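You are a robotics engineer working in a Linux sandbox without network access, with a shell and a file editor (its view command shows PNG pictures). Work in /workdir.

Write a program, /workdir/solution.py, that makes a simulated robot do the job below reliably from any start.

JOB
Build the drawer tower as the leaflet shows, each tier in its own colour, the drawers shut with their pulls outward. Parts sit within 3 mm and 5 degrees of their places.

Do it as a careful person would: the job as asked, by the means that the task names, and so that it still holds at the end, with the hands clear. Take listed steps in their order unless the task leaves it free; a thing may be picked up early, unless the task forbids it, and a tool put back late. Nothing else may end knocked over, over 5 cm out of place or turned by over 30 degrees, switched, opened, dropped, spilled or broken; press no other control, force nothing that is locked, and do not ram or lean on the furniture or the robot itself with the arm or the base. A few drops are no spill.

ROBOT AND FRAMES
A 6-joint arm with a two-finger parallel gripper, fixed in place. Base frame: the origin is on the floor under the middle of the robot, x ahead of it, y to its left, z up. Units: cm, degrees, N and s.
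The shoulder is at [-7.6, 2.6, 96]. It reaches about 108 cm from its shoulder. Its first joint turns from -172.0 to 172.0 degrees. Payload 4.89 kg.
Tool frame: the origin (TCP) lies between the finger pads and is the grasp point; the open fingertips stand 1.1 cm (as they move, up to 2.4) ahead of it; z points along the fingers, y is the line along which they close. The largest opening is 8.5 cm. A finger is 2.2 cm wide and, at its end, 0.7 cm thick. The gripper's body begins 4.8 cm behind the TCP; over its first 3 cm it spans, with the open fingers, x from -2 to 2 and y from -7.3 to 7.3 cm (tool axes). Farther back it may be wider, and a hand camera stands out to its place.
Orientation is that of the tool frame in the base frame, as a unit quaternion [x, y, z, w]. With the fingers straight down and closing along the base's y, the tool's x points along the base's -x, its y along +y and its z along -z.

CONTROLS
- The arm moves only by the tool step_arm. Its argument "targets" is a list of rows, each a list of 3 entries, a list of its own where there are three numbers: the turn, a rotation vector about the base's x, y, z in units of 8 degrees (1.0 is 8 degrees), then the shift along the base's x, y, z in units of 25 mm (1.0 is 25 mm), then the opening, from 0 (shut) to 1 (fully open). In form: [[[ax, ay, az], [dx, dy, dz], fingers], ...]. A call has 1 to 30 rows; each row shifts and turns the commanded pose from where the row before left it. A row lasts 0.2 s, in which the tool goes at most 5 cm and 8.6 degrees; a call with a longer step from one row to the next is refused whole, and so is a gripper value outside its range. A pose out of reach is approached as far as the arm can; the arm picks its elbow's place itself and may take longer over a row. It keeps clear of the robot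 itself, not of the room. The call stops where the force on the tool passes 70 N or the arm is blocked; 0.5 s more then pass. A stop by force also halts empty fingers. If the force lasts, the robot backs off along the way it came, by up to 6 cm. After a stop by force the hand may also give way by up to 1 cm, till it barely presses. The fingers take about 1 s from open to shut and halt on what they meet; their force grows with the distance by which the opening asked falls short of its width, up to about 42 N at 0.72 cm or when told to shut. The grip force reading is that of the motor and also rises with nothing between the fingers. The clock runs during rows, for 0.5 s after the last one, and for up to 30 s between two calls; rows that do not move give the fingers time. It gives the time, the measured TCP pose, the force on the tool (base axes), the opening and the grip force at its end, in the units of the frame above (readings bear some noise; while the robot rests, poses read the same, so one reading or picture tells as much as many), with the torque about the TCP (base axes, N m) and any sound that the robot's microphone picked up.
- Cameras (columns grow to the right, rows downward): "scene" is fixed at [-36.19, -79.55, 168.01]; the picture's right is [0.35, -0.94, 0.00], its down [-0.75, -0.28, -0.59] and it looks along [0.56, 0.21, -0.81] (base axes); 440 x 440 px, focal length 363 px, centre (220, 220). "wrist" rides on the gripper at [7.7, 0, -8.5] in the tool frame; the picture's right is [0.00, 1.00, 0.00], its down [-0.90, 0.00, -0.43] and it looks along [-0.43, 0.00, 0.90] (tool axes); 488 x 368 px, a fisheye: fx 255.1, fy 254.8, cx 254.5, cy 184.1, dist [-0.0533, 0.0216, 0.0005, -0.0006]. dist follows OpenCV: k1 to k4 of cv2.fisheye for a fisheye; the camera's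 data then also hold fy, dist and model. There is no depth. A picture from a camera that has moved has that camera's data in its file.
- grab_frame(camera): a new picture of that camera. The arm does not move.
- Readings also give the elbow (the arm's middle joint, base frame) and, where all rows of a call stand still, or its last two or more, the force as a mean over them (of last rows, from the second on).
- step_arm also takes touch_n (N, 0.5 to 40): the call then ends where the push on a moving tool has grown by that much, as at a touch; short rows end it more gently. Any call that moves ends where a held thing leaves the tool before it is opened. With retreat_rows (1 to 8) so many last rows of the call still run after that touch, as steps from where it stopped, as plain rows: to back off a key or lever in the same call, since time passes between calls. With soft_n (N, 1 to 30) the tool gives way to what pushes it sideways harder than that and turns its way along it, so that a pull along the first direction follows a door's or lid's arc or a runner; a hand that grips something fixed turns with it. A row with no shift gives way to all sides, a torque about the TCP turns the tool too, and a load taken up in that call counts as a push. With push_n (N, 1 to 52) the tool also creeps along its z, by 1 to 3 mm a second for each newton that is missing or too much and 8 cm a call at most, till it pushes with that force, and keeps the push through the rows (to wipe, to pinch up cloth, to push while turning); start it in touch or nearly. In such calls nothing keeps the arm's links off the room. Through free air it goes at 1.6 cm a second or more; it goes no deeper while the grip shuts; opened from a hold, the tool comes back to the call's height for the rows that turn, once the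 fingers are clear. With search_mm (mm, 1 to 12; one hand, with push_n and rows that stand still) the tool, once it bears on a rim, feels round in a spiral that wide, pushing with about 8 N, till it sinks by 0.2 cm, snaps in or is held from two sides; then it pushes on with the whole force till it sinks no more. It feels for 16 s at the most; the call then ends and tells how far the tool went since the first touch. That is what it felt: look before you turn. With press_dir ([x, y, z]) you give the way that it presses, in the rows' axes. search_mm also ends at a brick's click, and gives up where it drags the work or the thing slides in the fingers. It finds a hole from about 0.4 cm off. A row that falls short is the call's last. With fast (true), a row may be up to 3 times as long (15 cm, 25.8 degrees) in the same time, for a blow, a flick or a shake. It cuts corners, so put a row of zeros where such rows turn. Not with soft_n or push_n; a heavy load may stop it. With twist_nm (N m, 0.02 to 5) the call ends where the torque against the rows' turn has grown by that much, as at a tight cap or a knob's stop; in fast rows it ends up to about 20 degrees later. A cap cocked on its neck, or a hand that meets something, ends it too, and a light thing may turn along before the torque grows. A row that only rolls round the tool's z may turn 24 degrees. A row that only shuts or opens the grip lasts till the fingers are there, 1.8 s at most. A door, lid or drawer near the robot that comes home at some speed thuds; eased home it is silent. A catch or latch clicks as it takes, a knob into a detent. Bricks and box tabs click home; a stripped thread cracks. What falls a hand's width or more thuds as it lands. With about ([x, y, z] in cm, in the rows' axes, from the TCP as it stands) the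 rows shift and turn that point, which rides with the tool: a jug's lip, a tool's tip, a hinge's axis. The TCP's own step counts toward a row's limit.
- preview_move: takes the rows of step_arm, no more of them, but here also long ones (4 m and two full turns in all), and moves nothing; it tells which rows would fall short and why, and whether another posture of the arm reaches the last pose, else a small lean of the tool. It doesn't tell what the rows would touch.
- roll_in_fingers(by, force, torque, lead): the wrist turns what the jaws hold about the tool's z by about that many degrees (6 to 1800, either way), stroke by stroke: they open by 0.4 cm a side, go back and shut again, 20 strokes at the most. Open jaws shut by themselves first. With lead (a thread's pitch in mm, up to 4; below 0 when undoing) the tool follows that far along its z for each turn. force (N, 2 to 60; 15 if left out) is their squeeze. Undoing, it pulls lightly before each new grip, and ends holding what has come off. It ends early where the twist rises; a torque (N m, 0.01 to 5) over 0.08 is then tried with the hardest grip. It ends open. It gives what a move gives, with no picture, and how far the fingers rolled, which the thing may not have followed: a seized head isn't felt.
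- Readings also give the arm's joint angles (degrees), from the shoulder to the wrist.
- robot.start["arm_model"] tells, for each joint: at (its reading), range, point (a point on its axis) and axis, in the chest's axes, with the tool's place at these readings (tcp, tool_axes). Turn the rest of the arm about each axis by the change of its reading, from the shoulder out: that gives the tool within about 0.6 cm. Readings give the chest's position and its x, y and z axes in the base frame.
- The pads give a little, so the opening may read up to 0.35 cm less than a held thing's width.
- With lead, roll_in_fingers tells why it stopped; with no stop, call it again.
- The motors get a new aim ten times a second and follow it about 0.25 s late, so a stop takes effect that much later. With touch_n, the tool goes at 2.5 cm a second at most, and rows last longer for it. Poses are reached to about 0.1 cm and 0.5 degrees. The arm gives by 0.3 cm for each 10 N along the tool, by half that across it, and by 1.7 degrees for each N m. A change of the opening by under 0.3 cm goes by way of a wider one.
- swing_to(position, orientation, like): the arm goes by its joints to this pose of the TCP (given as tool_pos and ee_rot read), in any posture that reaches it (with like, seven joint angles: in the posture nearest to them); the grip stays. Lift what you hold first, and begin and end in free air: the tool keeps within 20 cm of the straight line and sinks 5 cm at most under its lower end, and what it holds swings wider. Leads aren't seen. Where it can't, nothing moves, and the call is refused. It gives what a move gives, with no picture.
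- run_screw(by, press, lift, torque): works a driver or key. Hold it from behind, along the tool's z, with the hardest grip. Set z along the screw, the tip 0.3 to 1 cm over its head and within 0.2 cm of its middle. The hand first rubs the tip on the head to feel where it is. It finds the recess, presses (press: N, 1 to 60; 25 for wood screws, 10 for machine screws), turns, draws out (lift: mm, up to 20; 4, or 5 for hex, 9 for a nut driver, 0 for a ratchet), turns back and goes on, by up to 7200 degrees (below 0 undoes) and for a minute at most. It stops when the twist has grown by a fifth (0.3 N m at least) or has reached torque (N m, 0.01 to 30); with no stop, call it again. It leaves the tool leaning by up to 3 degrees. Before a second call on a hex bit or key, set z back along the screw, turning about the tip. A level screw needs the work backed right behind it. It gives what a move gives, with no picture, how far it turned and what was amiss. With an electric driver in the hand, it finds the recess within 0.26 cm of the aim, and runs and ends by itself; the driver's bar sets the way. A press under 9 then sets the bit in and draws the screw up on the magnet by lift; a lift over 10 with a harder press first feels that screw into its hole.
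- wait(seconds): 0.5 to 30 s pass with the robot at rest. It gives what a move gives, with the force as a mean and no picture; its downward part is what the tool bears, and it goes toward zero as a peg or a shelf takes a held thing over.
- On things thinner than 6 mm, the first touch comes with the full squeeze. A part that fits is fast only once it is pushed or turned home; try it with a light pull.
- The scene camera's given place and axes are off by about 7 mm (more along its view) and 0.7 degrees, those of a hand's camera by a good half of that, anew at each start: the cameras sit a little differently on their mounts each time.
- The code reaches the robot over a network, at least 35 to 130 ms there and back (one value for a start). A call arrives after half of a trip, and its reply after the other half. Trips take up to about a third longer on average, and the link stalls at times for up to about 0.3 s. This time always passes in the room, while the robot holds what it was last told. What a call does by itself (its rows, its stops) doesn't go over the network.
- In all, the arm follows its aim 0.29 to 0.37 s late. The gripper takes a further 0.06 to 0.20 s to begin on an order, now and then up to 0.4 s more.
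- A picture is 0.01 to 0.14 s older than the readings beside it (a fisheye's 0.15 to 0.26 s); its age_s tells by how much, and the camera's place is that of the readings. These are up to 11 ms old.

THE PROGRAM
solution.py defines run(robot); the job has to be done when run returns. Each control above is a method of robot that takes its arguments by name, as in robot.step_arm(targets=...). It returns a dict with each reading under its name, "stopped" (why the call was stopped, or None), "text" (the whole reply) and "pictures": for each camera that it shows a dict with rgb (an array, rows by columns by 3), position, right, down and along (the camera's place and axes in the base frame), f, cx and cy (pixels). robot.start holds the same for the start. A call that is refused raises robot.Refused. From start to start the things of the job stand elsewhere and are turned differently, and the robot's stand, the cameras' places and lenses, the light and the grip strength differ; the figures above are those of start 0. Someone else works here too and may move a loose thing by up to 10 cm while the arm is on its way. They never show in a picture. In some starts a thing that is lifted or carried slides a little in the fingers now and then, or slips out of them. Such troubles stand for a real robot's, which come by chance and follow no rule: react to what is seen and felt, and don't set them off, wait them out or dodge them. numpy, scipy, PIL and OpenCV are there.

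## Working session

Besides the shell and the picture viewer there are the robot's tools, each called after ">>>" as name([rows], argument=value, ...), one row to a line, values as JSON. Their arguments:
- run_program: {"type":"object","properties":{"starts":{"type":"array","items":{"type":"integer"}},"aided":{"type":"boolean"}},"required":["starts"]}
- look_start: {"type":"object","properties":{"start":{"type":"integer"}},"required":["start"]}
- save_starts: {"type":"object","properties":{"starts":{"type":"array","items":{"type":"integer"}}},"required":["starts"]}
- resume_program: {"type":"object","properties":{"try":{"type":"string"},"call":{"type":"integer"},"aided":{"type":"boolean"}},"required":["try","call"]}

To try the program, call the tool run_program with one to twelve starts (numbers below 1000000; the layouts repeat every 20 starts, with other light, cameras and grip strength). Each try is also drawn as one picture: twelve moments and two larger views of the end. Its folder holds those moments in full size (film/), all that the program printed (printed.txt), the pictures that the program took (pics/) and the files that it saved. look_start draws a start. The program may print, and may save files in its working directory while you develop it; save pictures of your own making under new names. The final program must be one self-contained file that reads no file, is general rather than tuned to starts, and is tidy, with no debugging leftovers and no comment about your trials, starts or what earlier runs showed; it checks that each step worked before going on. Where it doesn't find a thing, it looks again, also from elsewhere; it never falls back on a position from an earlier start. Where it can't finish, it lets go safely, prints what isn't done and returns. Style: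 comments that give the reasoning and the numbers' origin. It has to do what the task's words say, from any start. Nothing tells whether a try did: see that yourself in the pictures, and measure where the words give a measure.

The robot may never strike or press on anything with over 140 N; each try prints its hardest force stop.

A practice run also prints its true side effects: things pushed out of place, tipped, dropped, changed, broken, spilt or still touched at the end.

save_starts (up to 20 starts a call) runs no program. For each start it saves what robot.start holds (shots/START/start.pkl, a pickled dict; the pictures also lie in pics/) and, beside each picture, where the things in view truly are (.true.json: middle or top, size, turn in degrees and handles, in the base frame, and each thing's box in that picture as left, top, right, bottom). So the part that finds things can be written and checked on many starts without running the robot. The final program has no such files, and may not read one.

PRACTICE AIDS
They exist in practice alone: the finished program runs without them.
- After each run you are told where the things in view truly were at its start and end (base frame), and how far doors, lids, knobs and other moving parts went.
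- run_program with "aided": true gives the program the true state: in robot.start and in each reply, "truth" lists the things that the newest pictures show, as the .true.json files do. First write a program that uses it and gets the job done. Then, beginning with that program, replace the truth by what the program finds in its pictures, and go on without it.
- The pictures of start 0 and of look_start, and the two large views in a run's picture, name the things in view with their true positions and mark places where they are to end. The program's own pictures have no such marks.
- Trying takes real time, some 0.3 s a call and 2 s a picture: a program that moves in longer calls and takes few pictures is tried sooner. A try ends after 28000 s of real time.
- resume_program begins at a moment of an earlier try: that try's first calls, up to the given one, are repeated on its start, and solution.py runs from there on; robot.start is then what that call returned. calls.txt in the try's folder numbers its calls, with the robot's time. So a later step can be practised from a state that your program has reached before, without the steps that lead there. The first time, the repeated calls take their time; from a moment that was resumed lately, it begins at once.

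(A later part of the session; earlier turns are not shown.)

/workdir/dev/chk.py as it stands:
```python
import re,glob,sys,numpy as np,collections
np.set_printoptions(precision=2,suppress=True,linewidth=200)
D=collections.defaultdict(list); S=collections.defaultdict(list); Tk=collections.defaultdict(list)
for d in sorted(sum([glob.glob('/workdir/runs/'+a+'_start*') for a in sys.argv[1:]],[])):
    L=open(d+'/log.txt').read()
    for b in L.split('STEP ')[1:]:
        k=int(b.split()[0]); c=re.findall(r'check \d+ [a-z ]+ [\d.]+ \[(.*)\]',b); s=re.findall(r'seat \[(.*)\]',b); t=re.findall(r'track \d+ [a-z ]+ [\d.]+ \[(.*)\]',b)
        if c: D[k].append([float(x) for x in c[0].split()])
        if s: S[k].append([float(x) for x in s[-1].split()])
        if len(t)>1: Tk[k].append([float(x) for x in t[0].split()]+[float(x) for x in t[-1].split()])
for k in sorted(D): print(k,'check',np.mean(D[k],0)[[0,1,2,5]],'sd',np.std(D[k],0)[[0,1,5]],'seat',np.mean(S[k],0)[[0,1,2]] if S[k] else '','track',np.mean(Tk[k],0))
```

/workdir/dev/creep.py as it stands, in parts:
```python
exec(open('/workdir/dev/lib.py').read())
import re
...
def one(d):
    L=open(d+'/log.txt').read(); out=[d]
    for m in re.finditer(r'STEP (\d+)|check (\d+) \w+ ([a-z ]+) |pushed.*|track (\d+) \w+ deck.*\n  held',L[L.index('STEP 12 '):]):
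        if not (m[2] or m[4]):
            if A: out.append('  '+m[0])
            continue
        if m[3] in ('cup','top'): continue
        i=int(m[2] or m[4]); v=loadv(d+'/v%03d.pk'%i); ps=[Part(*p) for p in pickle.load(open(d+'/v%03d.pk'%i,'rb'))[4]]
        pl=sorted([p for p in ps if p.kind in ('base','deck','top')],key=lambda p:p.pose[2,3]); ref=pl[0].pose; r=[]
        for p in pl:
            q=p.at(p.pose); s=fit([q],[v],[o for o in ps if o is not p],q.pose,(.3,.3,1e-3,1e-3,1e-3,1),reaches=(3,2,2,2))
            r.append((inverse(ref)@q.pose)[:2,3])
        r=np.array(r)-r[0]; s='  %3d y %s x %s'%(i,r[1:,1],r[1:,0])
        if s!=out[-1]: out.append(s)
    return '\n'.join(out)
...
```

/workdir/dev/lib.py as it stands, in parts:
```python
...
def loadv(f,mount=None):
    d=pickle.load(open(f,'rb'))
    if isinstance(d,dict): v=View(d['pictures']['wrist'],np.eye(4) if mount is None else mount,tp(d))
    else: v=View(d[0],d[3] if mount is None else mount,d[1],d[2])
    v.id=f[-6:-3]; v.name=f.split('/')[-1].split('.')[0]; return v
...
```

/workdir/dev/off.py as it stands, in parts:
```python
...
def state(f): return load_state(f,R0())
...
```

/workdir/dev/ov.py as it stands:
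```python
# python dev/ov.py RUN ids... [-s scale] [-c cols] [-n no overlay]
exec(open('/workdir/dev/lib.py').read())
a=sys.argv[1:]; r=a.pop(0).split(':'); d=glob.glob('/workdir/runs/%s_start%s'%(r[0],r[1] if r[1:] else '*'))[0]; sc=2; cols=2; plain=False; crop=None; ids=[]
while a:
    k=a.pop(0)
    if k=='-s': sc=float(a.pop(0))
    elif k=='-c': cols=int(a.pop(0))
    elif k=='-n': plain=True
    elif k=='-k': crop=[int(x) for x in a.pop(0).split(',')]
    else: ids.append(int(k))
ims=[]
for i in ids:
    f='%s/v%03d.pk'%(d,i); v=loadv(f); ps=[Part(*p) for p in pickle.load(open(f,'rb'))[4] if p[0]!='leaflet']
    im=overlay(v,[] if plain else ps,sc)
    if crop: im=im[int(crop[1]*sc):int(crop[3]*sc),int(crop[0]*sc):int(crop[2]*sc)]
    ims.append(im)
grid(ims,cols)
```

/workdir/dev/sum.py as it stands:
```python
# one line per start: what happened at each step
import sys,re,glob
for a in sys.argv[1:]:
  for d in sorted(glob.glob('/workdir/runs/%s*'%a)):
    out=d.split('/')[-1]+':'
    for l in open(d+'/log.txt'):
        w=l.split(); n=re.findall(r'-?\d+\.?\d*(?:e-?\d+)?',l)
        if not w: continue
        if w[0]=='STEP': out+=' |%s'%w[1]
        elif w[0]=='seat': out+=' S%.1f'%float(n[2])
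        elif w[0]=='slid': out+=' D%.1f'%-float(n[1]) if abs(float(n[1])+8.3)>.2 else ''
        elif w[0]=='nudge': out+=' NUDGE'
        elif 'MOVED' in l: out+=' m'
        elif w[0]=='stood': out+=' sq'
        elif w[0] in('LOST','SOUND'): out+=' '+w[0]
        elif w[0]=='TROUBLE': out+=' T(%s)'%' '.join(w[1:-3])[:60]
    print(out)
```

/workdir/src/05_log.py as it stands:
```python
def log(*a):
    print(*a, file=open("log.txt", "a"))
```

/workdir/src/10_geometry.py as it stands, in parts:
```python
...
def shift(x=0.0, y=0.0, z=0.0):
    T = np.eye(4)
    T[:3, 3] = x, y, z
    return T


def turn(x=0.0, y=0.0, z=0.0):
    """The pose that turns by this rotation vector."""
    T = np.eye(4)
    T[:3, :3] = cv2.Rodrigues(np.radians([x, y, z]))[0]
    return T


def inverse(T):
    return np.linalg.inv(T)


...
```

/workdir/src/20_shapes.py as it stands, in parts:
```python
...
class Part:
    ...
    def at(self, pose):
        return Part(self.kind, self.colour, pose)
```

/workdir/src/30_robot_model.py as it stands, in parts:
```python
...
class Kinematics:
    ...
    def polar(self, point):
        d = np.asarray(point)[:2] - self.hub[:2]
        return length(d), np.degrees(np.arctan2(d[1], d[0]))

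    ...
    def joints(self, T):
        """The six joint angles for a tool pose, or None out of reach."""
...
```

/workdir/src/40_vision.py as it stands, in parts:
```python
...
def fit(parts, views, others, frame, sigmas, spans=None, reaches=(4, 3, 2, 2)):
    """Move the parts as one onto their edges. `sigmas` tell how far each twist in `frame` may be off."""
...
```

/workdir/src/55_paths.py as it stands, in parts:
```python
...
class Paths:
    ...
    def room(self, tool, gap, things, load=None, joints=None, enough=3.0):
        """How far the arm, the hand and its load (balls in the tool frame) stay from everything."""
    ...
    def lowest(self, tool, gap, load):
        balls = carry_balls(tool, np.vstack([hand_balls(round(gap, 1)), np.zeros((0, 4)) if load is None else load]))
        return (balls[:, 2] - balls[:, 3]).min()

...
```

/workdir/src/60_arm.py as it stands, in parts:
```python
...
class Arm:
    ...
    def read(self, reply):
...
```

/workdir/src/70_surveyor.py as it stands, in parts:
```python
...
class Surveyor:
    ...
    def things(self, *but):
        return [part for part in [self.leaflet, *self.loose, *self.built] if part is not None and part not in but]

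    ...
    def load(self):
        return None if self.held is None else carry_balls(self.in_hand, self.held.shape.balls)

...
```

```bash
cd /workdir; python dev/sum.py 044; ls runs/044_start1000/film runs/044_start1000/pics | head -30; python dev/chk.py 044
```

```text
044_start1000: |0 |1 S0.0 |2 m S-0.0 |3 S0.1 |4 m S0.1 |5 S0.1 |6 S-0.0 |7 S-0.0 |8 S-0.0 |9 S-0.0 |10 S0.0 |11 S0.0 |12 m S0.0 |13 |13 m D9.0 D3.4 |14 T(there is no clear way for the arm) T(there is no clear way for the arm) T(there is no clear way for the arm) m D3.3 |15 m D9.4 D8.8 D8.8 D8.8 D3.8 |16 m D3.7 |17 m S0.1
044_start1005: |0 T(the fingers did not close on the pink base) m |1 S0.0 |2 S0.5 S-0.0 |3 S0.1 |4 S0.1 |5 S0.1 |6 m S0.1 |7 S0.7 S0.0 |8 S0.0 |9 S0.1 |10 S0.0 |11 S0.0 |12 S0.0 |13 D9.0 D3.3 |14 |14 m D3.3 |15 D3.9 |16 m |16 D3.7 |17 S0.1
044_start1011: |0 |1 S-0.0 |2 S0.0 |3 S0.1 |4 S0.1 |5 m S0.1 |6 S-0.0 |7 S0.0 |8 S0.0 |9 S0.0 |10 S0.0 |11 S0.8 S0.0 |12 S0.0 |13 D8.9 D8.8 D8.9 D3.4 |14 m D3.2 |15 D8.0 D4.7 D3.8 |16 |16 D3.8 |17 S0.0
044_start1015: |0 |1 S0.0 |2 S0.0 |3 S0.1 |4 S0.1 |5 S0.1 |6 S0.0 |7 S-0.0 |8 S0.0 |9 S0.1 |10 m sq m S-0.0 |11 S0.0 |12 S0.1 |13 D8.9 D3.4 |14 |14 D9.5 D9.0 D3.2 |15 D3.8 |16 m D3.9 |17 m S0.0
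044_start1016: |0 T(the pink base does not stand as it was last seen) |1 S0.6 S0.0 |2 S0.6 S0.6 sq S0.6 S0.7 S0.6 S-0.0 |3 S0.5 S0.2 |4 S0.2 |5 S3.9 S0.2 |6 S0.1 |7 S0.1 |8 S0.1 |9 S0.1 |10 S0.7 S0.8 sq S0.7 S0.7 S0.7 S-0.0 |11 S-0.1 |12 S0.1 |13 D9.1 D3.4 |14 D9.0 D3.2 |15 D9.1 D3.8 |16 D3.7 |17 S-0.0
044_start1018: |0 |1 S0.1 |2 S0.0 |3 S0.1 |4 m S0.2 |5 S0.1 |6 S0.0 |7 S0.0 |8 S0.0 |9 S0.0 |10 S0.0 |11 S0.0 |12 S0.1 |13 D8.9 D3.2 |14 |14 D3.3 |15 m D8.9 D8.9 D3.8 |16 m D3.8 |17 S0.0
044_start1021: |0 |1 S0.0 |2 m sq S0.7 S0.6 S0.0 |3 S0.1 |4 m S0.1 |5 m S0.1 |6 m S0.1 |7 S0.1 |8 S0.0 |9 S0.0 |10 S0.1 |11 S0.8 S0.1 |12 S0.1 |13 D3.2 |14 |14 m D3.3 |15 m D3.8 |16 D3.7 |17 S0.0
044_start1023: |0 |1 S0.0 |2 S-0.1 |3 S0.1 |4 S0.1 |5 S3.9 S0.1 |6 S0.0 |7 S0.0 |8 S-0.0 |9 S0.0 |10 S-0.0 |11 m sq S0.0 |12 S0.0 |13 D8.8 D8.8 D3.3 |14 D3.3 |15 m D8.9 D3.8 |16 D9.0 D3.8 |17 S0.1
044_start1026: |0 |1 S0.5 S-0.0 |2 S0.0 |3 S0.7 S0.1 |4 m S0.1 |5 S0.1 |6 S0.1 |7 S0.1 |8 S0.0 |9 S0.1 |10 S0.0 |11 S0.0 |12 S0.1 |13 D3.2 |14 |14 D3.2 |15 D3.8 |16 D3.8 |17 S0.0
044_start1030: |0 |1 S-0.0 |2 m sq m S0.8 m sq m S0.7 S0.7 S0.7 m sq m S0.0 |3 S0.1 |4 S0.1 |5 S0.1 |6 S0.1 |7 S-0.0 |8 m S-0.0 |9 S0.1 |10 S-0.0 |11 m m sq m S-0.0 |12 S0.1 |13 D3.2 |14 D8.8 D3.3 |15 D3.9 |16 D3.9 |17 T(the pink cup does not stand as it was last seen) S0.1 T(the white small drawer is not seen to be shut)
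044_start1033: |0 m |1 S0.0 |2 S0.0 |3 S0.1 |4 S0.1 NUDGE NUDGE |5 S3.8 S3.8 S3.8 m S-0.0 |6 S0.7 m S0.0 |7 m sq S-0.0 |8 S0.0 |9 m S0.1 |10 S0.0 |11 S-0.1 |12 S-0.0 |13 m D8.9 D8.9 D3.3 |14 T(the fingers met something on their way down to the white sma) |14 D3.3 |15 m D3.6 |16 D3.9 |17 S0.1
044_start1047: |0 |1 S0.0 |2 m sq S0.0 |3 S0.1 |4 S0.1 |5 S0.1 |6 S0.0 |7 m S0.0 |8 S0.0 |9 S-0.0 |10 S0.0 |11 S0.0 |12 S0.1 |13 m D9.0 D3.3 |14 D3.2 |15 D3.8 |16 T(the blue small drawer does not stand as it was last seen) D3.3 |17 S0.1
runs/044_start1000/film:
00_0s.png
01_32s.png
02_100s.png
03_148s.png
04_209s.png
05_293s.png
06_412s.png
07_576s.png
08_792s.png
09_930s.png
10_1088s.png
11_1211s.png

runs/044_start1000/pics:
000_scene.json
000_scene.png
000_wrist.json
000_wrist.png
001_scene.json
001_scene.png
005_wrist.json
005_wrist.png
008_wrist.json
008_wrist.png
010_wrist.json
010_wrist.png
013_wrist.json
013_wrist.png
015_wrist.json
1 check [-0.   -0.06  0.05 -0.02] sd [0.04 0.06 0.25] seat [-0.01 -0.01  0.01] track [ 0.02  0.05  0.07 -0.03 -0.01 -0.12]
2 check [ 0.02 -0.03  0.03 -0.04] sd [0.04 0.05 0.44] seat [0.   0.01 0.01] track [-0.06  0.01  0.05  0.01  0.    0.26]
3 check [ 0.05 -0.02  0.07  0.07] sd [0.06 0.03 0.17] seat [0.   0.   0.11] track [0.01 0.02 0.09 0.01 0.03 0.12]
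4 check [ 0.01 -0.02  0.01  0.01] sd [0.04 0.02 0.29] seat [-0.01  0.    0.13] track [-0.03 -0.01 -0.05 -0.   -0.02  0.07]
5 check [0.02 0.01 0.   0.01] sd [0.04 0.04 0.22] seat [0.02 0.02 0.13] track [ 0.03 -0.   -0.01  0.   -0.   -0.08]
6 check [-0.   -0.05 -0.    0.02] sd [0.01 0.01 0.03] seat [0.03 0.03 0.04] track [-0.01  0.02  0.01  0.03 -0.01  0.09]
7 check [ 0.01 -0.06  0.   -0.18] sd [0.02 0.06 0.35] seat [-0.    0.01  0.02] track [ 0.01  0.05  0.09  0.    0.01 -0.22]
8 check [ 0.   -0.05 -0.    0.08] sd [0.02 0.08 0.23] seat [-0.   -0.    0.01] track [-0.07  0.02 -0.08  0.02  0.    0.14]
9 check [-0.   -0.05  0.01  0.02] sd [0.01 0.01 0.03] seat [ 0.02 -0.    0.04] track [ 0.04  0.01  0.06  0.03 -0.01  0.01]
10 check [-0.02 -0.07  0.07 -0.15] sd [0.05 0.06 0.17] seat [-0.01  0.01  0.01] track [-0.    0.05  0.08 -0.02  0.   -0.22]
11 check [ 0.   -0.08  0.06  0.11] sd [0.05 0.05 0.24] seat [ 0.   -0.03  0.  ] track [-0.04  0.03 -0.07  0.03  0.    0.14]
12 check [ 0.   -0.05  0.02  0.  ] sd [0.   0.01 0.03] seat [-0.   -0.    0.04] track [ 0.01 -0.04  0.09 -0.01  0.01 -0.05]
13 check [ 0.05 -0.07  0.01 -0.3 ] sd [0.05 0.07 0.55] seat  track [ 0.03 -0.03 -0.04 -0.03  0.02  0.11]
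14 check [-0.05 -0.01  0.    0.25] sd [0.06 0.08 0.46] seat  track [ 0.    0.    0.04 -0.01 -0.   -0.02]
15 check [ 0.06 -0.11  0.01  0.01] sd [0.06 0.06 0.43] seat  track [ 0.03  0.03 -0.04 -0.01  0.03 -0.05]
16 check [-0.02 -0.03  0.   -0.2 ] sd [0.06 0.07 0.46] seat  track [ 0.02  0.   -0.08 -0.02  0.01  0.08]
17 check [ 0.01  0.    0.05 -0.07] sd [0.06 0.08 0.2 ] seat [0.01 0.01 0.04] track [-0.02 -0.03  0.04  0.    0.01  0.01]
```

```bash
cd /workdir; cat > /tmp/t.py <<'E'
import numpy as np
np.set_printoptions(precision=2,suppress=True,linewidth=200)
# base, s0a,s0b, wide, d1, s1a,s1b, sd,sd, d2, s2a,s2b, sd,sd, lid, cup ; yaw
T={1000:([37.2,-63.2,31.4,-66.3,43.1,-60.3,36.8,-62.6,37.2,-63.3,31.4,-66.4,43.1,-60.4,34.1,-64.1,39.6,-61.3,37.2,-63.4,31.4,-66.5,43.1,-60.5,39.6,-61.3,34.0,-64.2,37.2,-63.5,35.3,-66.9],-153),
1021:([38.5,-65.8,33.7,-70.2,43.4,-61.5,38.0,-65.2,38.6,-65.9,33.8,-70.3,43.5,-61.6,40.3,-63.3,35.8,-67.4,38.6,-65.9,33.8,-70.3,43.5,-61.5,40.4,-63.2,35.8,-67.5,38.6,-65.9,37.6,-69.7],-138),
1005:([35.5,-52.5,29.8,-55.8,41.2,-49.3,35.0,-51.9,35.5,-52.6,29.8,-55.9,41.2,-49.4,32.4,-53.4,37.8,-50.4,35.5,-52.7,29.8,-56.0,41.2,-49.5,32.4,-53.6,37.7,-50.4,35.5,-52.7,33.7,-56.2],-150.5),
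1030:([67.0,-8.6,67.9,-15.1,66.1,-2.1,66.3,-8.7,67.1,-8.6,68.0,-15.1,66.1,-2.1,66.8,-11.8,65.9,-5.6,67.0,-8.6,68.0,-15.0,66.1,-2.1,65.9,-5.7,66.7,-11.8,67.0,-8.5,69.6,-11.4],-82),
1011:([40.5,-52.7,35.1,-56.5,45.9,-49.1,40.1,-52.1,40.6,-52.8,35.2,-56.6,46.0,-49.2,37.5,-54.0,42.8,-50.4,40.6,-52.9,35.3,-56.6,46.0,-49.2,37.7,-53.9,42.7,-50.6,40.6,-52.9,39.3,-56.5],-145.7),
1015:([47.5,-66.1,42.0,-69.7,53.0,-62.6,47.0,-65.5,47.5,-66.2,42.0,-69.8,53.0,-62.7,44.5,-67.2,49.7,-63.9,47.5,-66.3,42.1,-69.9,53.0,-62.7,44.5,-67.3,49.7,-63.9,47.5,-66.3,45.9,-69.8],-147),
1016:([37.0,-53.3,31.4,-56.7,42.7,-49.9,36.7,-52.6,37.1,-53.4,31.5,-56.8,42.7,-50.0,34.1,-54.2,39.3,-51.1,37.1,-53.4,31.5,-56.8,42.7,-50.1,34.1,-54.4,39.4,-51.2,37.1,-53.5,35.6,-56.9],-149),
1018:([35.9,-55.5,30.2,-58.7,41.7,-52.4,35.5,-54.8,35.9,-55.6,30.2,-58.8,41.7,-52.5,38.2,-53.5,32.9,-56.4,35.9,-55.7,30.2,-58.9,41.7,-52.6,32.9,-56.5,38.3,-53.5,35.9,-55.7,34.0,-59.1],-151),
1023:([51.6,-59.7,49.2,-65.8,54.1,-53.6,50.9,-59.4,51.7,-59.7,49.3,-65.8,54.2,-53.6,52.2,-56.5,49.8,-62.3,51.8,-59.7,49.4,-65.8,54.3,-53.6,49.9,-62.4,52.1,-56.6,51.8,-59.8,52.6,-63.6],-112),
1026:([38.5,-55.7,32.8,-58.9,44.2,-52.4,38.2,-55.0,38.6,-55.7,32.9,-59.0,44.2,-52.4,40.8,-53.5,35.6,-56.5,38.6,-55.8,32.9,-59.1,44.2,-52.5,35.4,-56.7,40.8,-53.6,38.5,-55.8,36.8,-59.2],-150),
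1033:([45.3,-58.8,39.9,-62.5,50.7,-55.1,44.9,-58.1,45.3,-58.8,40.0,-62.6,50.8,-55.2,42.3,-60.0,47.4,-56.4,45.4,-58.9,40.0,-62.6,50.8,-55.2,42.4,-60.0,47.4,-56.4,45.4,-58.8,43.9,-62.5],-145.6),
1047:([44.2,-50.1,39.1,-54.1,49.4,-46.1,43.8,-49.4,44.3,-50.2,39.1,-54.2,49.5,-46.2,46.2,-47.7,41.3,-51.5,44.3,-50.2,39.1,-54.2,49.5,-46.2,41.4,-51.5,46.2,-47.8,44.3,-50.2,43.0,-53.8],-142.2)}
R=[]
for k,(p,y) in T.items():
    p=np.array(p).reshape(-1,2); z=((p-p[0])@[1,1j])*np.exp(-1j*np.radians(y))
    for a in (1,5,7,10,12):
        if z[a].real>z[a+1].real: z[[a,a+1]]=z[[a+1,a]]
    R.append(z)
R=np.array(R)
for i,n in enumerate('base s0a s0b wide d1 s1a s1b sdL sdR d2 s2a s2b sdL sdR lid cup'.split()): print('%5s x %6.2f sd %.2f  y %6.2f sd %.2f'%(n,R[:,i].real.mean(),R[:,i].real.std(),R[:,i].imag.mean(),R[:,i].imag.std()),R[:,i].imag)
E
python /tmp/t.py
```

```text
 base x   0.00 sd 0.00  y   0.00 sd 0.00 [0. 0. 0. 0. 0. 0. 0. 0. 0. 0. 0. 0.]
  s0a x  -6.56 sd 0.04  y   0.04 sd 0.04 [ 0.09  0.08  0.02  0.01  0.07  0.06  0.02  0.1   0.03 -0.01 -0.    0.03]
  s0b x   6.55 sd 0.03  y   0.04 sd 0.05 [ 0.13  0.06  0.07 -0.01  0.1   0.02  0.03  0.04  0.06 -0.08  0.    0.03]
 wide x  -0.01 sd 0.08  y  -0.76 sd 0.03 [-0.72 -0.78 -0.77 -0.71 -0.72 -0.78 -0.75 -0.81 -0.76 -0.76 -0.8  -0.8 ]
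   d1 x   0.00 sd 0.04  y   0.10 sd 0.04 [0.09 0.14 0.09 0.1  0.14 0.08 0.14 0.09 0.09 0.05 0.   0.14]
  s1a x  -6.55 sd 0.04  y   0.13 sd 0.07 [ 0.18  0.22  0.11  0.01  0.21  0.14  0.11  0.19  0.13 -0.01  0.14  0.17]
  s1b x   6.56 sd 0.05  y   0.15 sd 0.05 [0.22 0.2  0.15 0.09 0.24 0.11 0.17 0.12 0.15 0.06 0.14 0.11]
  sdL x  -3.08 sd 0.07  y  -0.67 sd 0.05 [-0.6  -0.65 -0.7  -0.67 -0.6  -0.65 -0.7  -0.63 -0.64 -0.76 -0.79 -0.67]
  sdR x   3.10 sd 0.08  y  -0.68 sd 0.05 [-0.61 -0.62 -0.74 -0.64 -0.62 -0.71 -0.72 -0.67 -0.69 -0.76 -0.7  -0.67]
   d2 x   0.02 sd 0.06  y   0.15 sd 0.05 [0.18 0.14 0.17 0.   0.22 0.17 0.14 0.17 0.19 0.14 0.14 0.14]
  s2a x  -6.54 sd 0.06  y   0.17 sd 0.07 [0.27 0.15 0.2  0.01 0.21 0.14 0.19 0.28 0.22 0.08 0.14 0.17]
  s2b x   6.56 sd 0.07  y   0.20 sd 0.07 [0.31 0.2  0.24 0.1  0.29 0.25 0.17 0.21 0.25 0.14 0.14 0.11]
  sdL x  -3.05 sd 0.06  y  -0.64 sd 0.08 [-0.6  -0.66 -0.74 -0.69 -0.5  -0.65 -0.56 -0.59 -0.7  -0.67 -0.79 -0.59]
  sdR x   3.13 sd 0.08  y  -0.61 sd 0.06 [-0.56 -0.54 -0.57 -0.74 -0.59 -0.63 -0.55 -0.58 -0.56 -0.68 -0.65 -0.61]
  lid x   0.03 sd 0.07  y   0.16 sd 0.07 [0.27 0.14 0.17 0.01 0.22 0.17 0.22 0.17 0.22 0.09 0.06 0.14]
  cup x   3.25 sd 0.11  y   2.30 sd 0.10 [2.43 2.3  2.33 2.19 2.46 2.23 2.36 2.23 2.39 2.18 2.26 2.19]
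```

```bash
cd /workdir; cat > dev/creep2.py <<'E'
exec(open('/workdir/dev/lib.py').read())
import re
from multiprocessing import Pool
TR={1000:.27,1021:.14,1005:.17,1030:.01,1011:.22,1015:.17,1016:.22,1018:.17,1023:.22,1026:.09,1033:.06,1047:.14}
def one(d):
    L=open(d+'/log.txt').read(); out=[]; L=L[L.rindex('STEP 16 '):]
    for i in sorted({int(x) for x in re.findall(r'check (\d+) \w+ \w+ drawer',L)})[:4]:
        v=loadv(d+'/v%03d.pk'%i); ps=[Part(*p) for p in pickle.load(open(d+'/v%03d.pk'%i,'rb'))[4]]
        pl=sorted([p for p in ps if p.kind in ('base','deck','top')],key=lambda p:p.pose[2,3]); ref=pl[0].pose; r=[]
        for grp in ([pl[0]]+[p for p in ps if p.kind=='side' and p.colour=='pink']*SIDES,[pl[3]]):
            q=[p.at(p.pose) for p in grp]; s=fit(q,[v],[o for o in ps if o not in grp],q[0].pose,(.3,.3,1e-3,1e-3,1e-3,1),(.35,.35,0,0,0,0),reaches=(3,2,2))
            r.append((inverse(ref)@q[0].pose)[:2,3])
        out.append(r[1]-r[0])
    out=np.array(out); return d[-4:],TR[int(d[-4:])],out[:,1],out[:,0]
for SIDES in (0,1):
    R=Pool(2).map(one,sorted(glob.glob('/workdir/runs/044*')))
    for r in R: print(*r)
    E=np.array([r[2]-r[1] for r in R]); print(E.mean(0),E.std(0))
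E
python dev/creep2.py
```

```text
1000 0.27 [0.21 0.22 0.26 0.29] [0.   0.07 0.02 0.09]
1005 0.17 [0.16 0.27 0.23 0.19] [0.04 0.11 0.08 0.06]
1011 0.22 [0.21 0.25 0.3  0.24] [ 0.    0.03 -0.02 -0.  ]
1015 0.17 [0.15 0.21 0.27 0.18] [0.05 0.08 0.01 0.08]
1016 0.22 [0.16 0.28 0.19 0.19] [-0.    0.03 -0.01  0.01]
1018 0.17 [0.16 0.3  0.26 0.22] [0.04 0.09 0.03 0.07]
1021 0.14 [-0.09  0.22  0.18  0.15] [ 0.02  0.03 -0.04 -0.  ]
1023 0.22 [0.24 0.22 0.36 0.23] [-0.05 -0.07 -0.03 -0.05]
1026 0.09 [0.12 0.15 0.22 0.21] [0.03 0.07 0.01 0.05]
1030 0.01 [ 0.01 -0.01  0.01  0.  ] [-0.12 -0.07 -0.11 -0.09]
1033 0.06 [0.04 0.04 0.03 0.1 ] [-0.05 -0.03 -0.09 -0.02]
1047 0.14 [0.11 0.18 0.18 0.18] [0.02 0.06 0.02 0.06]
[-0.03  0.04  0.05  0.03] [0.06 0.05 0.06 0.03]
1000 0.27 [0.17 0.22 0.25 0.28] [-0.    0.04  0.    0.06]
1005 0.17 [0.13 0.25 0.22 0.18] [0.05 0.09 0.04 0.05]
1011 0.22 [0.22 0.25 0.3  0.26] [-0.02  0.02 -0.03 -0.02]
1015 0.17 [0.13 0.25 0.27 0.18] [0.04 0.05 0.02 0.07]
1016 0.22 [0.14 0.28 0.18 0.2 ] [-0.01  0.01 -0.03  0.01]
1018 0.17 [0.14 0.29 0.26 0.22] [0.06 0.1  0.07 0.07]
1021 0.14 [-0.08  0.22  0.17  0.14] [-0.01  0.03  0.    0.02]
1023 0.22 [0.21 0.23 0.35 0.23] [-0.06 -0.07 -0.03 -0.07]
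1026 0.09 [0.12 0.15 0.22 0.22] [0.04 0.07 0.08 0.09]
1030 0.01 [-0.03 -0.03  0.01  0.  ] [-0.07 -0.05 -0.07 -0.06]
1033 0.06 [0.01 0.04 0.02 0.1 ] [-0.06 -0.09 -0.05 -0.01]
1047 0.14 [-0.06  0.15  0.16  0.16] [0.   0.07 0.04 0.1 ]
[-0.07  0.04  0.04  0.02] [0.07 0.05 0.06 0.04]
```

```bash
cd /workdir; for d in runs/044*; do echo -n "$(awk '/STEP 17/,0' $d/log.txt | grep -c pushed) "; done; echo; awk '/STEP 17/,0' runs/044_start1030/log.txt | cut -c1-150 | tail -52; echo; awk '/STEP 14/,/STEP 15/' runs/044_start1000/log.txt | cut -c1-170
```

```text
3 1 1 2 0 2 2 1 2 11 4 2 
  check 116 pink wide drawer 0.76 [ 0.   -0.08  0.01  0.41  0.37  0.24]
  track 117 white deck 0.64 [ 0.01  0.05 -0.07]
  check 117 white small drawer 0.66 [-0.2  -0.28  0.01 -0.66 -0.3   0.49]
  track 117 white deck 0.59 [ 0.01  0.01 -0.09]
  check 117 white small drawer 0.75 [-0.03 -0.22 -0.   -0.27 -0.05  1.11]
  pushed  -0.06 [-1.7  0.3  0.8]
  pushed  -0.01 [ 0.  -0.6 -0.4]
  track 118 white deck 0.79 [ 0.02 -0.04  0.02]
  check 118 white small drawer 0.76 [ 0.01  0.06  0.01  0.04 -0.    0.47]
  track 118 white deck 0.79 [ 0.   -0.    0.01]
  check 118 white small drawer 0.81 [ 0.16 -0.21 -0.01 -0.45  0.06 -0.  ]
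  pushed  -0.09 [-2.6 -0.5 -0.6]
  track 119 white deck 0.83 [-0.   -0.01 -0.15]
  check 119 white small drawer 0.75 [-0.14 -0.25  0.01 -0.08  0.07 -0.22]
  track 119 white deck 0.81 [0.01 0.   0.02]
  check 119 white small drawer 0.58 [ 0.12 -0.31  0.02 -0.05 -0.42 -1.94]
  pushed  -0.03 [0.4 0.4 0. ]
  pushed  0.03 [0.4 0.8 0.1]
  track 120 white deck 0.78 [-0.    0.02  0.07]
  check 120 white small drawer 0.69 [ 0.05 -0.63 -0.03 -0.54 -0.35 -0.49]
  track 120 white deck 0.75 [0.01 0.   0.03]
  check 120 white small drawer 0.78 [ 0.    0.09  0.02 -0.83  0.14  0.44]
  pushed stopped in row 8: the force on -0.05 [ 0.1 -0.5  0.1]
TROUBLE the white small drawer is not seen to be shut call 693 1175.1
  track 121 pink base 0.78 [-0.02  0.01  0.01]
  check 121 pink wide drawer 0.83 [-0.03 -0.25  0.04 -2.17  0.38  0.45]
  pushed  0.04 [-1.5  0.3 -0.4]
  track 122 pink base 0.75 [-0.02 -0.01 -0.09]
  check 122 pink wide drawer 0.82 [ 0.06 -0.16  0.02 -1.76  0.   -0.1 ]
  track 123 white deck 0.7 [0.   0.02 0.05]
  check 123 white small drawer 0.58 [-0.13 -0.24 -0.01  0.24 -0.09 -0.42]
  track 123 white deck 0.71 [0.02 0.   0.02]
  check 123 white small drawer 0.64 [-0.01  0.06  0.02 -0.06  0.02  0.16]
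  pushed  0.16 [-0.3  0.2 -0.4]
  track 124 white deck 0.79 [-0.   -0.01  0.  ]
  check 124 white small drawer 0.71 [ 0.06  0.04  0.01  0.25 -0.11  0.37]
  track 124 white deck 0.79 [-0. -0. -0.]
  check 124 white small drawer 0.66 [ 0.18 -0.19 -0.05  0.13  0.11 -0.03]
  pushed  -0.08 [0.1 0.4 0.4]
  track 125 white deck 0.88 [ 0.01 -0.01 -0.14]
  check 125 white small drawer 0.81 [-0.02  0.03  0.03 -0.01 -0.11 -0.19]
  track 125 white deck 0.88 [-0.   -0.   -0.03]
  check 125 white small drawer 0.79 [ 0.03  0.06  0.01 -0.03 -0.05  0.45]
  track 126 blue deck 0.89 [-0.05 -0.04  0.37]
  check 126 blue small drawer 0.63 [ 0.17 -0.25 -0.01  0.21  0.1   0.27]
  track 126 blue deck 0.88 [-0.   -0.    0.05]
  check 126 blue small drawer 0.86 [ 0.06  0.    0.   -0.74 -0.09 -0.21]
  pushed  -0.01 [-0.7 -0.3  0. ]
  track 127 blue deck 0.83 [ 0.   -0.01  0.06]
  check 127 blue small drawer 0.62 [ 0.11  0.    0.01 -0.47  0.06  0.48]
  track 127 blue deck 0.83 [-0.   -0.    0.01]
  check 127 blue small drawer 0.81 [ 0.05 -0.06  0.05 -0.55  0.11  0.61]

STEP 14 ('small drawer', 'white') 775.2 call 445
  refit 85 white small drawer 0.85 11.0 [ 0.22 -0.48 -0.5  -0.    0.    0.21]
  gripped 0.29 19.2 [-0.06 -0.13  0.66] [ 0.    0.07  0.06  0.06  0.22 -0.02]
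  taken 86 white small drawer [ 0.06  0.    0.03 -0.1   0.03  0.23]
  lifted 0.29 [-0.1  -0.09 -0.49] 791.6
  held 87 white small drawer 0.79 0.82 0.87  [-0.01 -0.01  0.02 -0.05  0.01  0.07]
TROUBLE there is no clear way for the arm call 456 791.6
place 3337 -7.7 54.0 -48 0 2.1
TROUBLE there is no clear way for the arm call 457 800.2
place 3337 -7.7 54.0 -48 0 2.1
TROUBLE there is no clear way for the arm call 458 809.6
place 3337 -7.7 54.0 -48 0 2.1
  held 88 white small drawer 0.79 0.86 0.91  [-0.01 -0.01  0.01 -0.16  0.46 -0.12]
  refit 89 white small drawer 0.87 12.3 [-0.   -0.04  0.01 -0.    0.   -0.44]
  track 90 white deck 0.85 [-0.01  0.01  0.03]
  refit 92 pink cup 0.94 0.0 [ 0.04  0.05 -0.01  0.    0.    0.01]
around [ 27.81 -97.85  77.  ] 3 lacking []
search: lacking []
plan white small drawer 1.5 [-64.92  21.65 129.7  160.95  87.18 -16.24] [-78.92  30.93  99.6  140.15  87.29 -15.59]
  refit 95 white small drawer 0.94 16.8 [ 0.01  0.02  0.02 -0.   -0.   -0.18]
  gripped 5.79 23.5 [-0.02  0.18  0.26] [ 0.01 -0.09  0.1  -0.05  0.21 -0.08]
  taken 96 white small drawer [ 0.03  0.05  0.01 -0.02 -0.07 -0.02]
  lifted 5.79 [ 0.1   0.41 -0.48] 887.3
  held 97 white small drawer 0.86 0.85 0.9  [0.   0.   0.03 0.01 0.08 0.01]
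  track 98 white deck 0.9 [0.03 0.   0.1 ]
  held 99 white small drawer 0.86 0.58 0.88 MOVED [-0.02  0.05 -0.1  -0.06  3.18 -0.11]
  slid [-0.02 -8.3   0.38 -0.25  0.01  0.16] [ 0.  -0.2 -0.8]
  slid [-0.01 -3.27  0.29 -0.29 -0.15  0.14] [-0.2 -1.  -0.4]
  pushed  0.03 [ 0.5 -0.1  0.1]
  track 100 white deck 0.81 [-0.03 -0.01  0.12]
  check 100 white small drawer 0.67 [-0.04 -0.05 -0.02 -0.08 -0.28  0.09]
STEP 15 ('small drawer', 'blue') 932.4 call 517
```

```bash
cd /workdir; awk '/STEP 0/,/STEP 1 /' runs/044_start1005/log.txt | cut -c1-170 | grep -v place; echo; awk '/STEP 14/,/STEP 15/' runs/044_start1033/log.txt | cut -c1-170 | head -12; echo;  awk '/STEP 4/,/STEP 6/' runs/044_start1033/log.txt | cut -c1-170; cat src/55_paths.py
```

```text
STEP 0 ('base', 'pink') 94.0 call 34
  refit 17 pink base 0.96 50.2 [ 0.05 -0.    0.01 -0.    0.    0.05]
  gripped 0.0 31.5 [-0.19 -0.06 -0.13] [ 0.02 -0.03 -0.06 -0.08  0.14 -0.02]
TROUBLE the fingers did not close on the pink base call 44 112.7
  refit 20 pink base 0.02 48.6 [ 0.37 -0.82  0.49 -0.   -0.    2.69]
  refit 19 blue top 0.92 31.7 [-0.   -0.01 -0.    0.    0.   -0.01]
  refit 19 pink wide drawer 0.86 14.8 [ 0.33 -0.01 -0.49 -0.   -0.   -0.19]
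  refit 19 blue small drawer 0.9 18.1 [-0.02 -0.05 -0.   -0.    0.    0.21]
  refit 18 white small drawer 0.86 10.7 [-0.    0.02  0.01 -0.   -0.   -0.01]
around [ 37.69 -50.    77.  ] 3 lacking []
search: lacking []
  refit 21 pink base 0.95 23.2 [-0.02  0.01  0.01  0.   -0.    0.04]
  gripped 0.43 39.8 [0.24 1.51 0.69] [ 0.   -0.02 -0.    0.1  -0.05 -0.12]
  taken 22 pink base [ 0.04 -0.03  0.01  0.13  0.04 -0.17]
  lifted 0.43 [-0.12 -0.11 -3.78] 152.7
  held 23 pink base 0.91 0.9 0.95  [ 0.04  0.02 -0.   -0.04 -0.08  0.15]
  held 24 pink base 0.91 0.63 0.94 MOVED [-0.04 -0.01 -0.66 -0.13 -0.1  -0.07]
  refit 25 pink base 0.95 36.4 [ 0.03  0.02 -0.   -0.   -0.    0.05]
STEP 1 ('side', 'pink') 178.2 call 76

STEP 14 ('small drawer', 'white') 775.8 call 487
  refit 86 white small drawer 0.84 16.9 [ 0.04 -0.01  0.02 -0.   -0.   -0.11]
TROUBLE the fingers met something on their way down to the white small drawer call 495 790.3
  track 87 white deck 0.74 [-0.04 -0.    0.05]
  refit 89 blue small drawer 0.87 14.9 [ 0.12  0.14 -0.   -0.    0.    0.91]
  refit 89 blue small drawer 0.86 15.6 [ 0.05  0.06  0.   -0.    0.   -0.32]
  refit 90 white small drawer 0.81 20.9 [-0.1  -0.1  -0.02 -0.   -0.    0.32]
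  refit 90 pink cup 0.8 0.0 [-0.17 -0.13  0.   -0.    0.   -0.28]
around [ 33.12 -79.45  77.  ] 3 lacking []
search: lacking []
  refit 92 white small drawer 0.78 24.1 [ 0.07  0.12  0.02 -0.   -0.   -0.3 ]
  gripped 5.8 23.8 [0.11 0.52 5.69] [-0.05 -0.07  0.03  0.21  0.09 -0.09]

STEP 4 ('divider', 'yellow') 286.7 call 160
plan yellow divider 0.0 [-98.64  43.01  82.31 125.33  90.    37.13] [-65.63  40.41  85.86 126.27  90.    -9.39]
  refit 35 yellow divider 0.95 0.0 [-0.07  0.04 -0.    0.   -0.    0.82]
  gripped 0.29 19.0 [ 0.06 -0.17 -0.2 ] [-0.    0.04  0.07  0.15 -0.06  0.25]
  lifted 0.29 [ 0.1   0.06 -0.11] 304.6
  edgewise 36 yellow divider 3 5.3 [ 0.05  0.05 -0.13]  [-0.01 -0.38 -0.02]
  edgewise 37 yellow divider 3 3.6 [0.05 0.05 0.27]  [-0.   -0.19 -0.05]
  track 37 pink base 0.8 [-0.03 -0.01 -0.07]
  track 37 pink wide drawer 0.86 [-0.02  0.01  0.2 ]
  seat [-0.2   0.05  0.12  0.    0.16  0.26] 0.29
  nudge 38 [0.65 0.73] MOVED [-0.16  0.   -0.17]
  track 38 pink base 0.85 [0.14 0.01 0.12]
  nudge 38 [0.58 0.79] MOVED [-0.19  0.   -0.15]
  track 38 pink wide drawer 0.79 [-0. -0.  0.]
  check 38 yellow divider 0.83 [-0.04 -0.01  0.03  0.46 -0.02  0.35]
STEP 5 ('divider', 'yellow') 329.4 call 189
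plan yellow divider 0.0 [-96.66  45.6   77.37 122.96  90.    40.41] [-68.69  40.41  85.86 126.27  90.   -12.68]
  refit 39 yellow divider 0.95 0.0 [-0.16  0.07 -0.    0.   -0.    2.42]
  gripped 0.27 19.4 [-0.18  0.16  0.07] [-0.06 -0.02 -0.09 -0.26  0.02  0.19]
  lifted 0.27 [0.12 0.13 0.11] 352.1
  edgewise 40 yellow divider 3 4.7 [ 0.05  0.05 -0.14]  [ 0.01 -0.4  -0.11]
  edgewise 41 yellow divider 3 3.2 [-0.05  0.    0.58]  [ 0.01 -0.13 -0.12]
  track 41 pink base 0.83 [ 0.07  0.02 -0.03]
  track 41 pink wide drawer 0.79 [-0.05 -0.   -0.05]
  seat [ 0.05 -0.06  3.82  0.19 -0.02  0.19] 0.27
  seat [-0.07 -0.04  3.79  0.34 -0.07  0.03] 0.27
  seat [ 0.01  0.05  3.82  0.08 -0.08  0.03] 0.27
  edgewise 42 yellow divider 3 3.2 [ 0.05  0.2  -0.43] MOVED [ 0.   -0.15 -0.04]
  seat [ 0.01 -0.06 -0.04 -0.15 -0.06  0.1 ] 0.27
  track 43 pink base 0.72 [0.03 0.06 0.54]
  track 43 pink wide drawer 0.77 [-0.06 -0.12 -0.29]
  check 43 yellow divider 0.94 [ 0.02 -0.02  0.02  0.48  0.   -0.22]
STEP 6 ('deck', 'white') 394.6 call 238
# ---------------------------------------------------------------------------
# Keeping clear.
# ---------------------------------------------------------------------------

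def clearance(balls, parts, enough=3.0):
    """The least distance of the balls from the parts, told exactly only below `enough`."""
    least = enough
    low, high = (balls[:, :3] - balls[:, 3:]).min(0), (balls[:, :3] + balls[:, 3:]).max(0)
    for part in parts:
        corners = carry(part.pose, part.shape.corners)
        if max((corners.min(0) - high).max(), (low - corners.max(0)).max()) > least:
            continue
        local = carry(inverse(part.pose), balls[:, :3])
        near = box_distance(local, part.shape.outline) - balls[:, 3] < least
        if near.any():
            least = min(least, (box_distance(local[near], part.shape.boxes) - balls[near, 3]).min())
    return least


class Paths:
    """Plans the hand's ways among the things that are known to stand on the table."""

    SHELF = 133.0       # a wall shelf with a lamp hangs over the table's back, from 133.5 up ...
    SHELF_FROM = 70.0   # ... and from 71 cm off the robot's hub on
    CRUISE = TABLE + 7.5    # clear of any loose part, wherever it may have been put

    def __init__(self, kinematics):
        self.kinematics = kinematics

    def room(self, tool, gap, things, load=None, joints=None, enough=3.0):
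        """How far the arm, the hand and its load (balls in the tool frame) stay from everything."""
        joints = self.kinematics.joints(tool) if joints is None else joints
        if joints is None:
            return -np.inf
        links = self.kinematics.link_balls(joints)
        outward = np.linalg.norm(links[:, :2] - self.kinematics.hub[:2], axis=1)
        shelf = (np.maximum(self.SHELF_FROM - outward, self.SHELF - links[:, 2]) - links[:, 3]).min()
        hand = carry_balls(tool, hand_balls(round(gap, 1)))
        least = min(enough, shelf, (hand[:, 2] - hand[:, 3]).min() - TABLE, (links[:, 2] - links[:, 3]).min() - TABLE - 6)
        least = clearance(hand, things, clearance(links, things, least))
        return least if load is None else clearance(carry_balls(tool, load), things, least)

    def lowest(self, tool, gap, load):
        balls = carry_balls(tool, np.vstack([hand_balls(round(gap, 1)), np.zeros((0, 4)) if load is None else load]))
        return (balls[:, 2] - balls[:, 3]).min()

    def through(self, corners):
        """Straight legs from corner to corner, with a pose every 1.5 cm."""
        return [[blend(a, b, share) for share in np.linspace(0, 1, int(length(between(a, b)[:3]) / 1.5) + 2)[1:]]
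                for a, b in zip(corners, corners[1:]) if length(between(a, b)) > 0.01]

    def legs(self, begin, joints, end, gap, things, load=None):
        """Up, across by the joints, and down: the lowest such way that is clear. None if there is none.

        Far out the arm is stretched or under the shelf, so there it also draws back as it rises.
        """
        def clear(poses, margin):
            return all(self.room(pose, gap, things, load, enough=margin) >= margin for pose in poses)

        def exits(pose, known=None):
            margin = min(0.5, self.room(pose, gap, things, load, known) - 0.1)
            inward = -turn(z=self.kinematics.polar(pose[:3, 3])[1])[:3, 0]
            for rise, back in itertools.product((0, 2, 4, 7, 10, 14, 19, -9), (0, 8, 18)):
                top = shift(*(inward * back + [0, 0, rise])) @ pose
                q = known if known is not None and rise + back == 0 else self.kinematics.joints(top)
                if q is not None and self.lowest(top, gap, load) >= self.CRUISE and self.room(top, gap, things, load, q, 1.0) >= 1.0:
                    lifted = shift(z=max(0, self.CRUISE - self.lowest(pose, gap, load))) @ pose
                    for corners in ([pose, lifted, top], [pose, top]) if back else ([pose, top],):
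                        if clear(sum(self.through(corners), []), margin):
                            yield abs(rise) + 1.5 * back, corners, q
                            break

        if self.room(end, gap, things, load) < 0.2:
            return None
        pairs = sorted(itertools.product(exits(begin, joints), list(exits(end))), key=lambda p: p[0][0] + p[1][0])
        for (_, up, first), (_, down, last) in pairs:
            # At arm's length, a degree of the first joints is about 1.5 cm; the last one moves little.
            count = int((np.abs(last - first) * [1, 1, 1, 0.4, 0.4, 0.25]).max() / 1.2) + 2
            shares = np.linspace(0, 1, count + 1)[1:]
            path = [first + (last - first) * share for share in shares]
            # The arm lags and sways in mid-way, so it gets more room there.
            margins = np.minimum(2.0, 0.9 + 0.4 * count * np.minimum(shares, 1 - shares))
            order = np.argsort(np.arange(count) % 5, kind="stable")
            if all(self.room(self.kinematics.tool(path[i]), gap, things, load, path[i], margins[i]) >= margins[i]
                   for i in order):
                return [*self.through(up), [self.kinematics.tool(q) for q in path], *self.through(down[::-1])]
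        return None

    def route(self, begin, joints, end, gap, things, load=None):
        """The legs of the direct way or else of one by the robot's side, where there is height to pass the tower."""
        legs = self.legs(begin, joints, end, gap, things, load)
        if legs or self.room(end, gap, things, load) < 0.2:
            return legs

        def inward(pose):
            bearing = self.kinematics.polar(pose[:3, 3])[1]
            return [shift(*self.kinematics.spot(radius, bearing + aside, height)) @ pointing(bearing)
                    for aside, radius, height in itertools.product((0, 10), (48, 56), (104, 97, 91))]

        first = next(filter(None, (self.legs(begin, joints, via, gap, things, load) for via in inward(begin))), None)
        via = next((via for via in inward(end) if self.legs(via, None, end, gap, things, load)), None)
        across = first and via is not None and self.legs(first[-1][-1], None, via, gap, things, load)
        return across and first + across + self.legs(via, None, end, gap, things, load) or None
```

```bash
cd /workdir; cat dev/off.py | head -30; python dev/ov.py 044:1033 86 92 93 -s 1.6 -c 3; cp v/a.png v/b.png; cat > /tmp/a.py <<'E'
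exec(open('/workdir/dev/off.py').read())
b=state('/workdir/runs/044_start1000/t140.st'); a=b.arm
print(a.pose,a.joints,b.kinematics.polar(a.pose[:3,3]),b.grip.tool)
for t in b.things():
    r=b.paths.room(a.pose,a.gap,[t],b.load(),a.joints)
    if r<3: print(t,r)
inward = -turn(z=b.kinematics.polar(a.pose[:3, 3])[1])[:3, 0]
for rise, back in itertools.product((0, 2, 4, 7, 10), (0, 8, 18)):
    top = shift(*(inward * back + [0, 0, rise])) @ a.pose
    print(rise,back,b.kinematics.joints(top),b.paths.lowest(top,a.gap,b.load()),b.paths.room(top,a.gap,b.things(),b.load()))
E
python /tmp/a.py; grep -n "def joints" -A32 src/30_robot_model.py
```

```text
# offline access to saved states
exec(open('/workdir/dev/lib.py').read())
exec(open('/workdir/dev/hook.py').read().replace('Builder.look=_l',''))
def log(*a): print(*a)
class R0:
    start=None; Refused=Exception
def state(f): return load_state(f,R0())
def topmap(b,cell=.25,z=TABLE):
    k=b.kinematics; mid=k.polar(b.leaflet.middle)[1]
    ch=Chart(b.survey,k.spot(70,mid,0),55,cell)
    size=ch.xy.shape[:2]; pts=np.c_[ch.xy.reshape(-1,2),np.full(np.prod(size),z)]
    tot=np.zeros(size+(3,)); W=np.zeros(size)
    for v,free in zip(ch.views,ch.free):
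        uv,ins=v.project(pts); uv=uv.reshape(*size,2).astype(np.float32); seen=ins.reshape(size)*cv2.remap(free,uv,None,cv2.INTER_NEAREST)
        r=pts-v.camera[:3,3]; w=seen*(30*r[:,2]/(r**2).sum(1)).reshape(size)**8
        tot+=w[...,None]*v.colours(uv); W+=w
    im=(tot/(W[...,None]+1e-12)*255).clip(0,255).astype(np.uint8)[...,::-1].copy()
    def px(p): return tuple(np.round((np.asarray(p)[:2]-ch.xy[0,0])/cell).astype(int)[::-1].tolist())
    return im,px,ch
def outline(im,px,p,col):
    c=carry(p.pose,p.shape.corners); cv2.polylines(im,[cv2.convexHull(np.array([px(q) for q in c]))],True,col,1)
[[  0.29   0.94  -0.17  27.71]
 [  0.82  -0.33  -0.47 -97.78]
 [ -0.5   -0.    -0.87  83.62]
 [  0.     0.     0.     1.  ]] [-82.   76.9  21.3 125.5 103.5  24.2] (100.15238048051, np.float64(-77.47213776498121)) [[-0.87  0.    0.5  -1.23]
 [ 0.    1.    0.   -4.54]
 [-0.5   0.   -0.87  5.55]
 [ 0.    0.    0.    1.  ]]
white leaflet 0.8885641734002538
0 0 [-81.93  77.    21.14 125.26 103.44  24.21] 78.03559516432553 0.8885641734002538
0 8 [-82.36  60.21  55.68 143.11 103.24  23.81] 78.03559516432553 -1.5707752254964873
0 18 [-83.05  47.82  80.99 156.16 102.93  23.18] 78.03559516432553 -0.668541483375456
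2 0 [-81.93  76.05  20.16 123.33 103.44  24.21] 80.03559516432553 0.8543228820171465
2 8 [-82.36  58.83  55.27 141.31 103.24  23.81] 80.03559516432553 -0.814178634067116
2 18 [-83.05  46.14  80.64 154.14 102.93  23.18] 80.03559516432553 -0.6685415269873755
4 0 [-81.93  75.32  18.71 121.16 103.44  24.21] 82.03559516432553 0.8520336603996796
4 8 [-82.36  57.53  54.68 139.43 103.24  23.81] 82.03559516432553 0.0487204553150733
4 18 [-83.05  44.54  80.16 152.06 102.93  23.18] 82.03559516432553 0.2480227337574672
7 0 [-81.93  74.82  15.36 117.3  103.44  24.21] 85.03559516432553 0.8520336603996796
7 8 [-82.36  55.76  53.47 136.45 103.24  23.81] 85.03559516432553 1.292209781854552
7 18 [-83.05  42.3   79.16 148.82 102.93  23.18] 85.03559516432553 1.413119965571535
10 0 None 88.03559516432553 -inf
10 8 [-82.36  54.22  51.85 133.29 103.24  23.81] 88.03559516432553 2.6309016337477384
10 18 [-83.05  40.25  77.85 145.46 102.93  23.18] 88.03559516432553 3.0
65:    def joints(self, T):
66-        """The six joint angles for a tool pose, or None out of reach."""
67-        z = T[:3, 2]
68-        centre = T[:3, 3] - self.hand * z - self.hub
69-        radius = length(centre[:2])
70-        if radius < 28:     # the hand would come near the robot's own column
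71-            return None
72-        q1 = np.arctan2(centre[1], centre[0]) - np.arcsin(self.offset / radius)
73-        ahead, side = np.array([np.cos(q1), np.sin(q1), 0]), np.array([-np.sin(q1), np.cos(q1), 0])
74-        link = np.cross(z, side)
75-        link /= max(length(link), 1e-9)
76-        end = centre - self.wrist * link
77-        r, h = end @ ahead, end[2]
78-        bend = (r * r + h * h - self.upper ** 2 - self.fore ** 2) / (2 * self.upper * self.fore)
79-        if abs(bend) > 1:
80-            return None
81-        q3 = np.arccos(bend)
82-        q2 = np.arctan2(r, h) - np.arctan2(self.fore * np.sin(q3), self.upper + self.fore * bend)
83-        q4 = q2 + q3 - np.arctan2(-link[2], link @ ahead)
84-        q5 = np.arccos(np.clip(z @ side, -1, 1))
85-        q6 = np.arctan2(link @ T[:3, 1], -link @ T[:3, 0])
86-        q = np.degrees([q1, q2, q3, q4, q5, q6])
87-        return q if (q >= self.limits[:, 0]).all() and (q <= self.limits[:, 1]).all() else None
88-
89-    def frames(self, q):
90-        """Elbow, forearm's end, wrist's middle and tool, as poses."""
91-        elbow = shift(*self.hub) @ turn(z=q[0]) @ turn(y=q[1]) @ shift(z=self.upper) @ turn(y=q[2])
92-        end = elbow @ shift(z=self.fore) @ turn(y=-q[3])
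93-        centre = end @ shift(self.wrist, self.offset) @ turn(x=90 - q[4]) @ turn(y=180)
94-        return elbow, end, centre, centre @ turn(z=q[5]) @ shift(z=self.hand)
95-
96-    def tool(self, q):
97-        return self.frames(q)[3]
```

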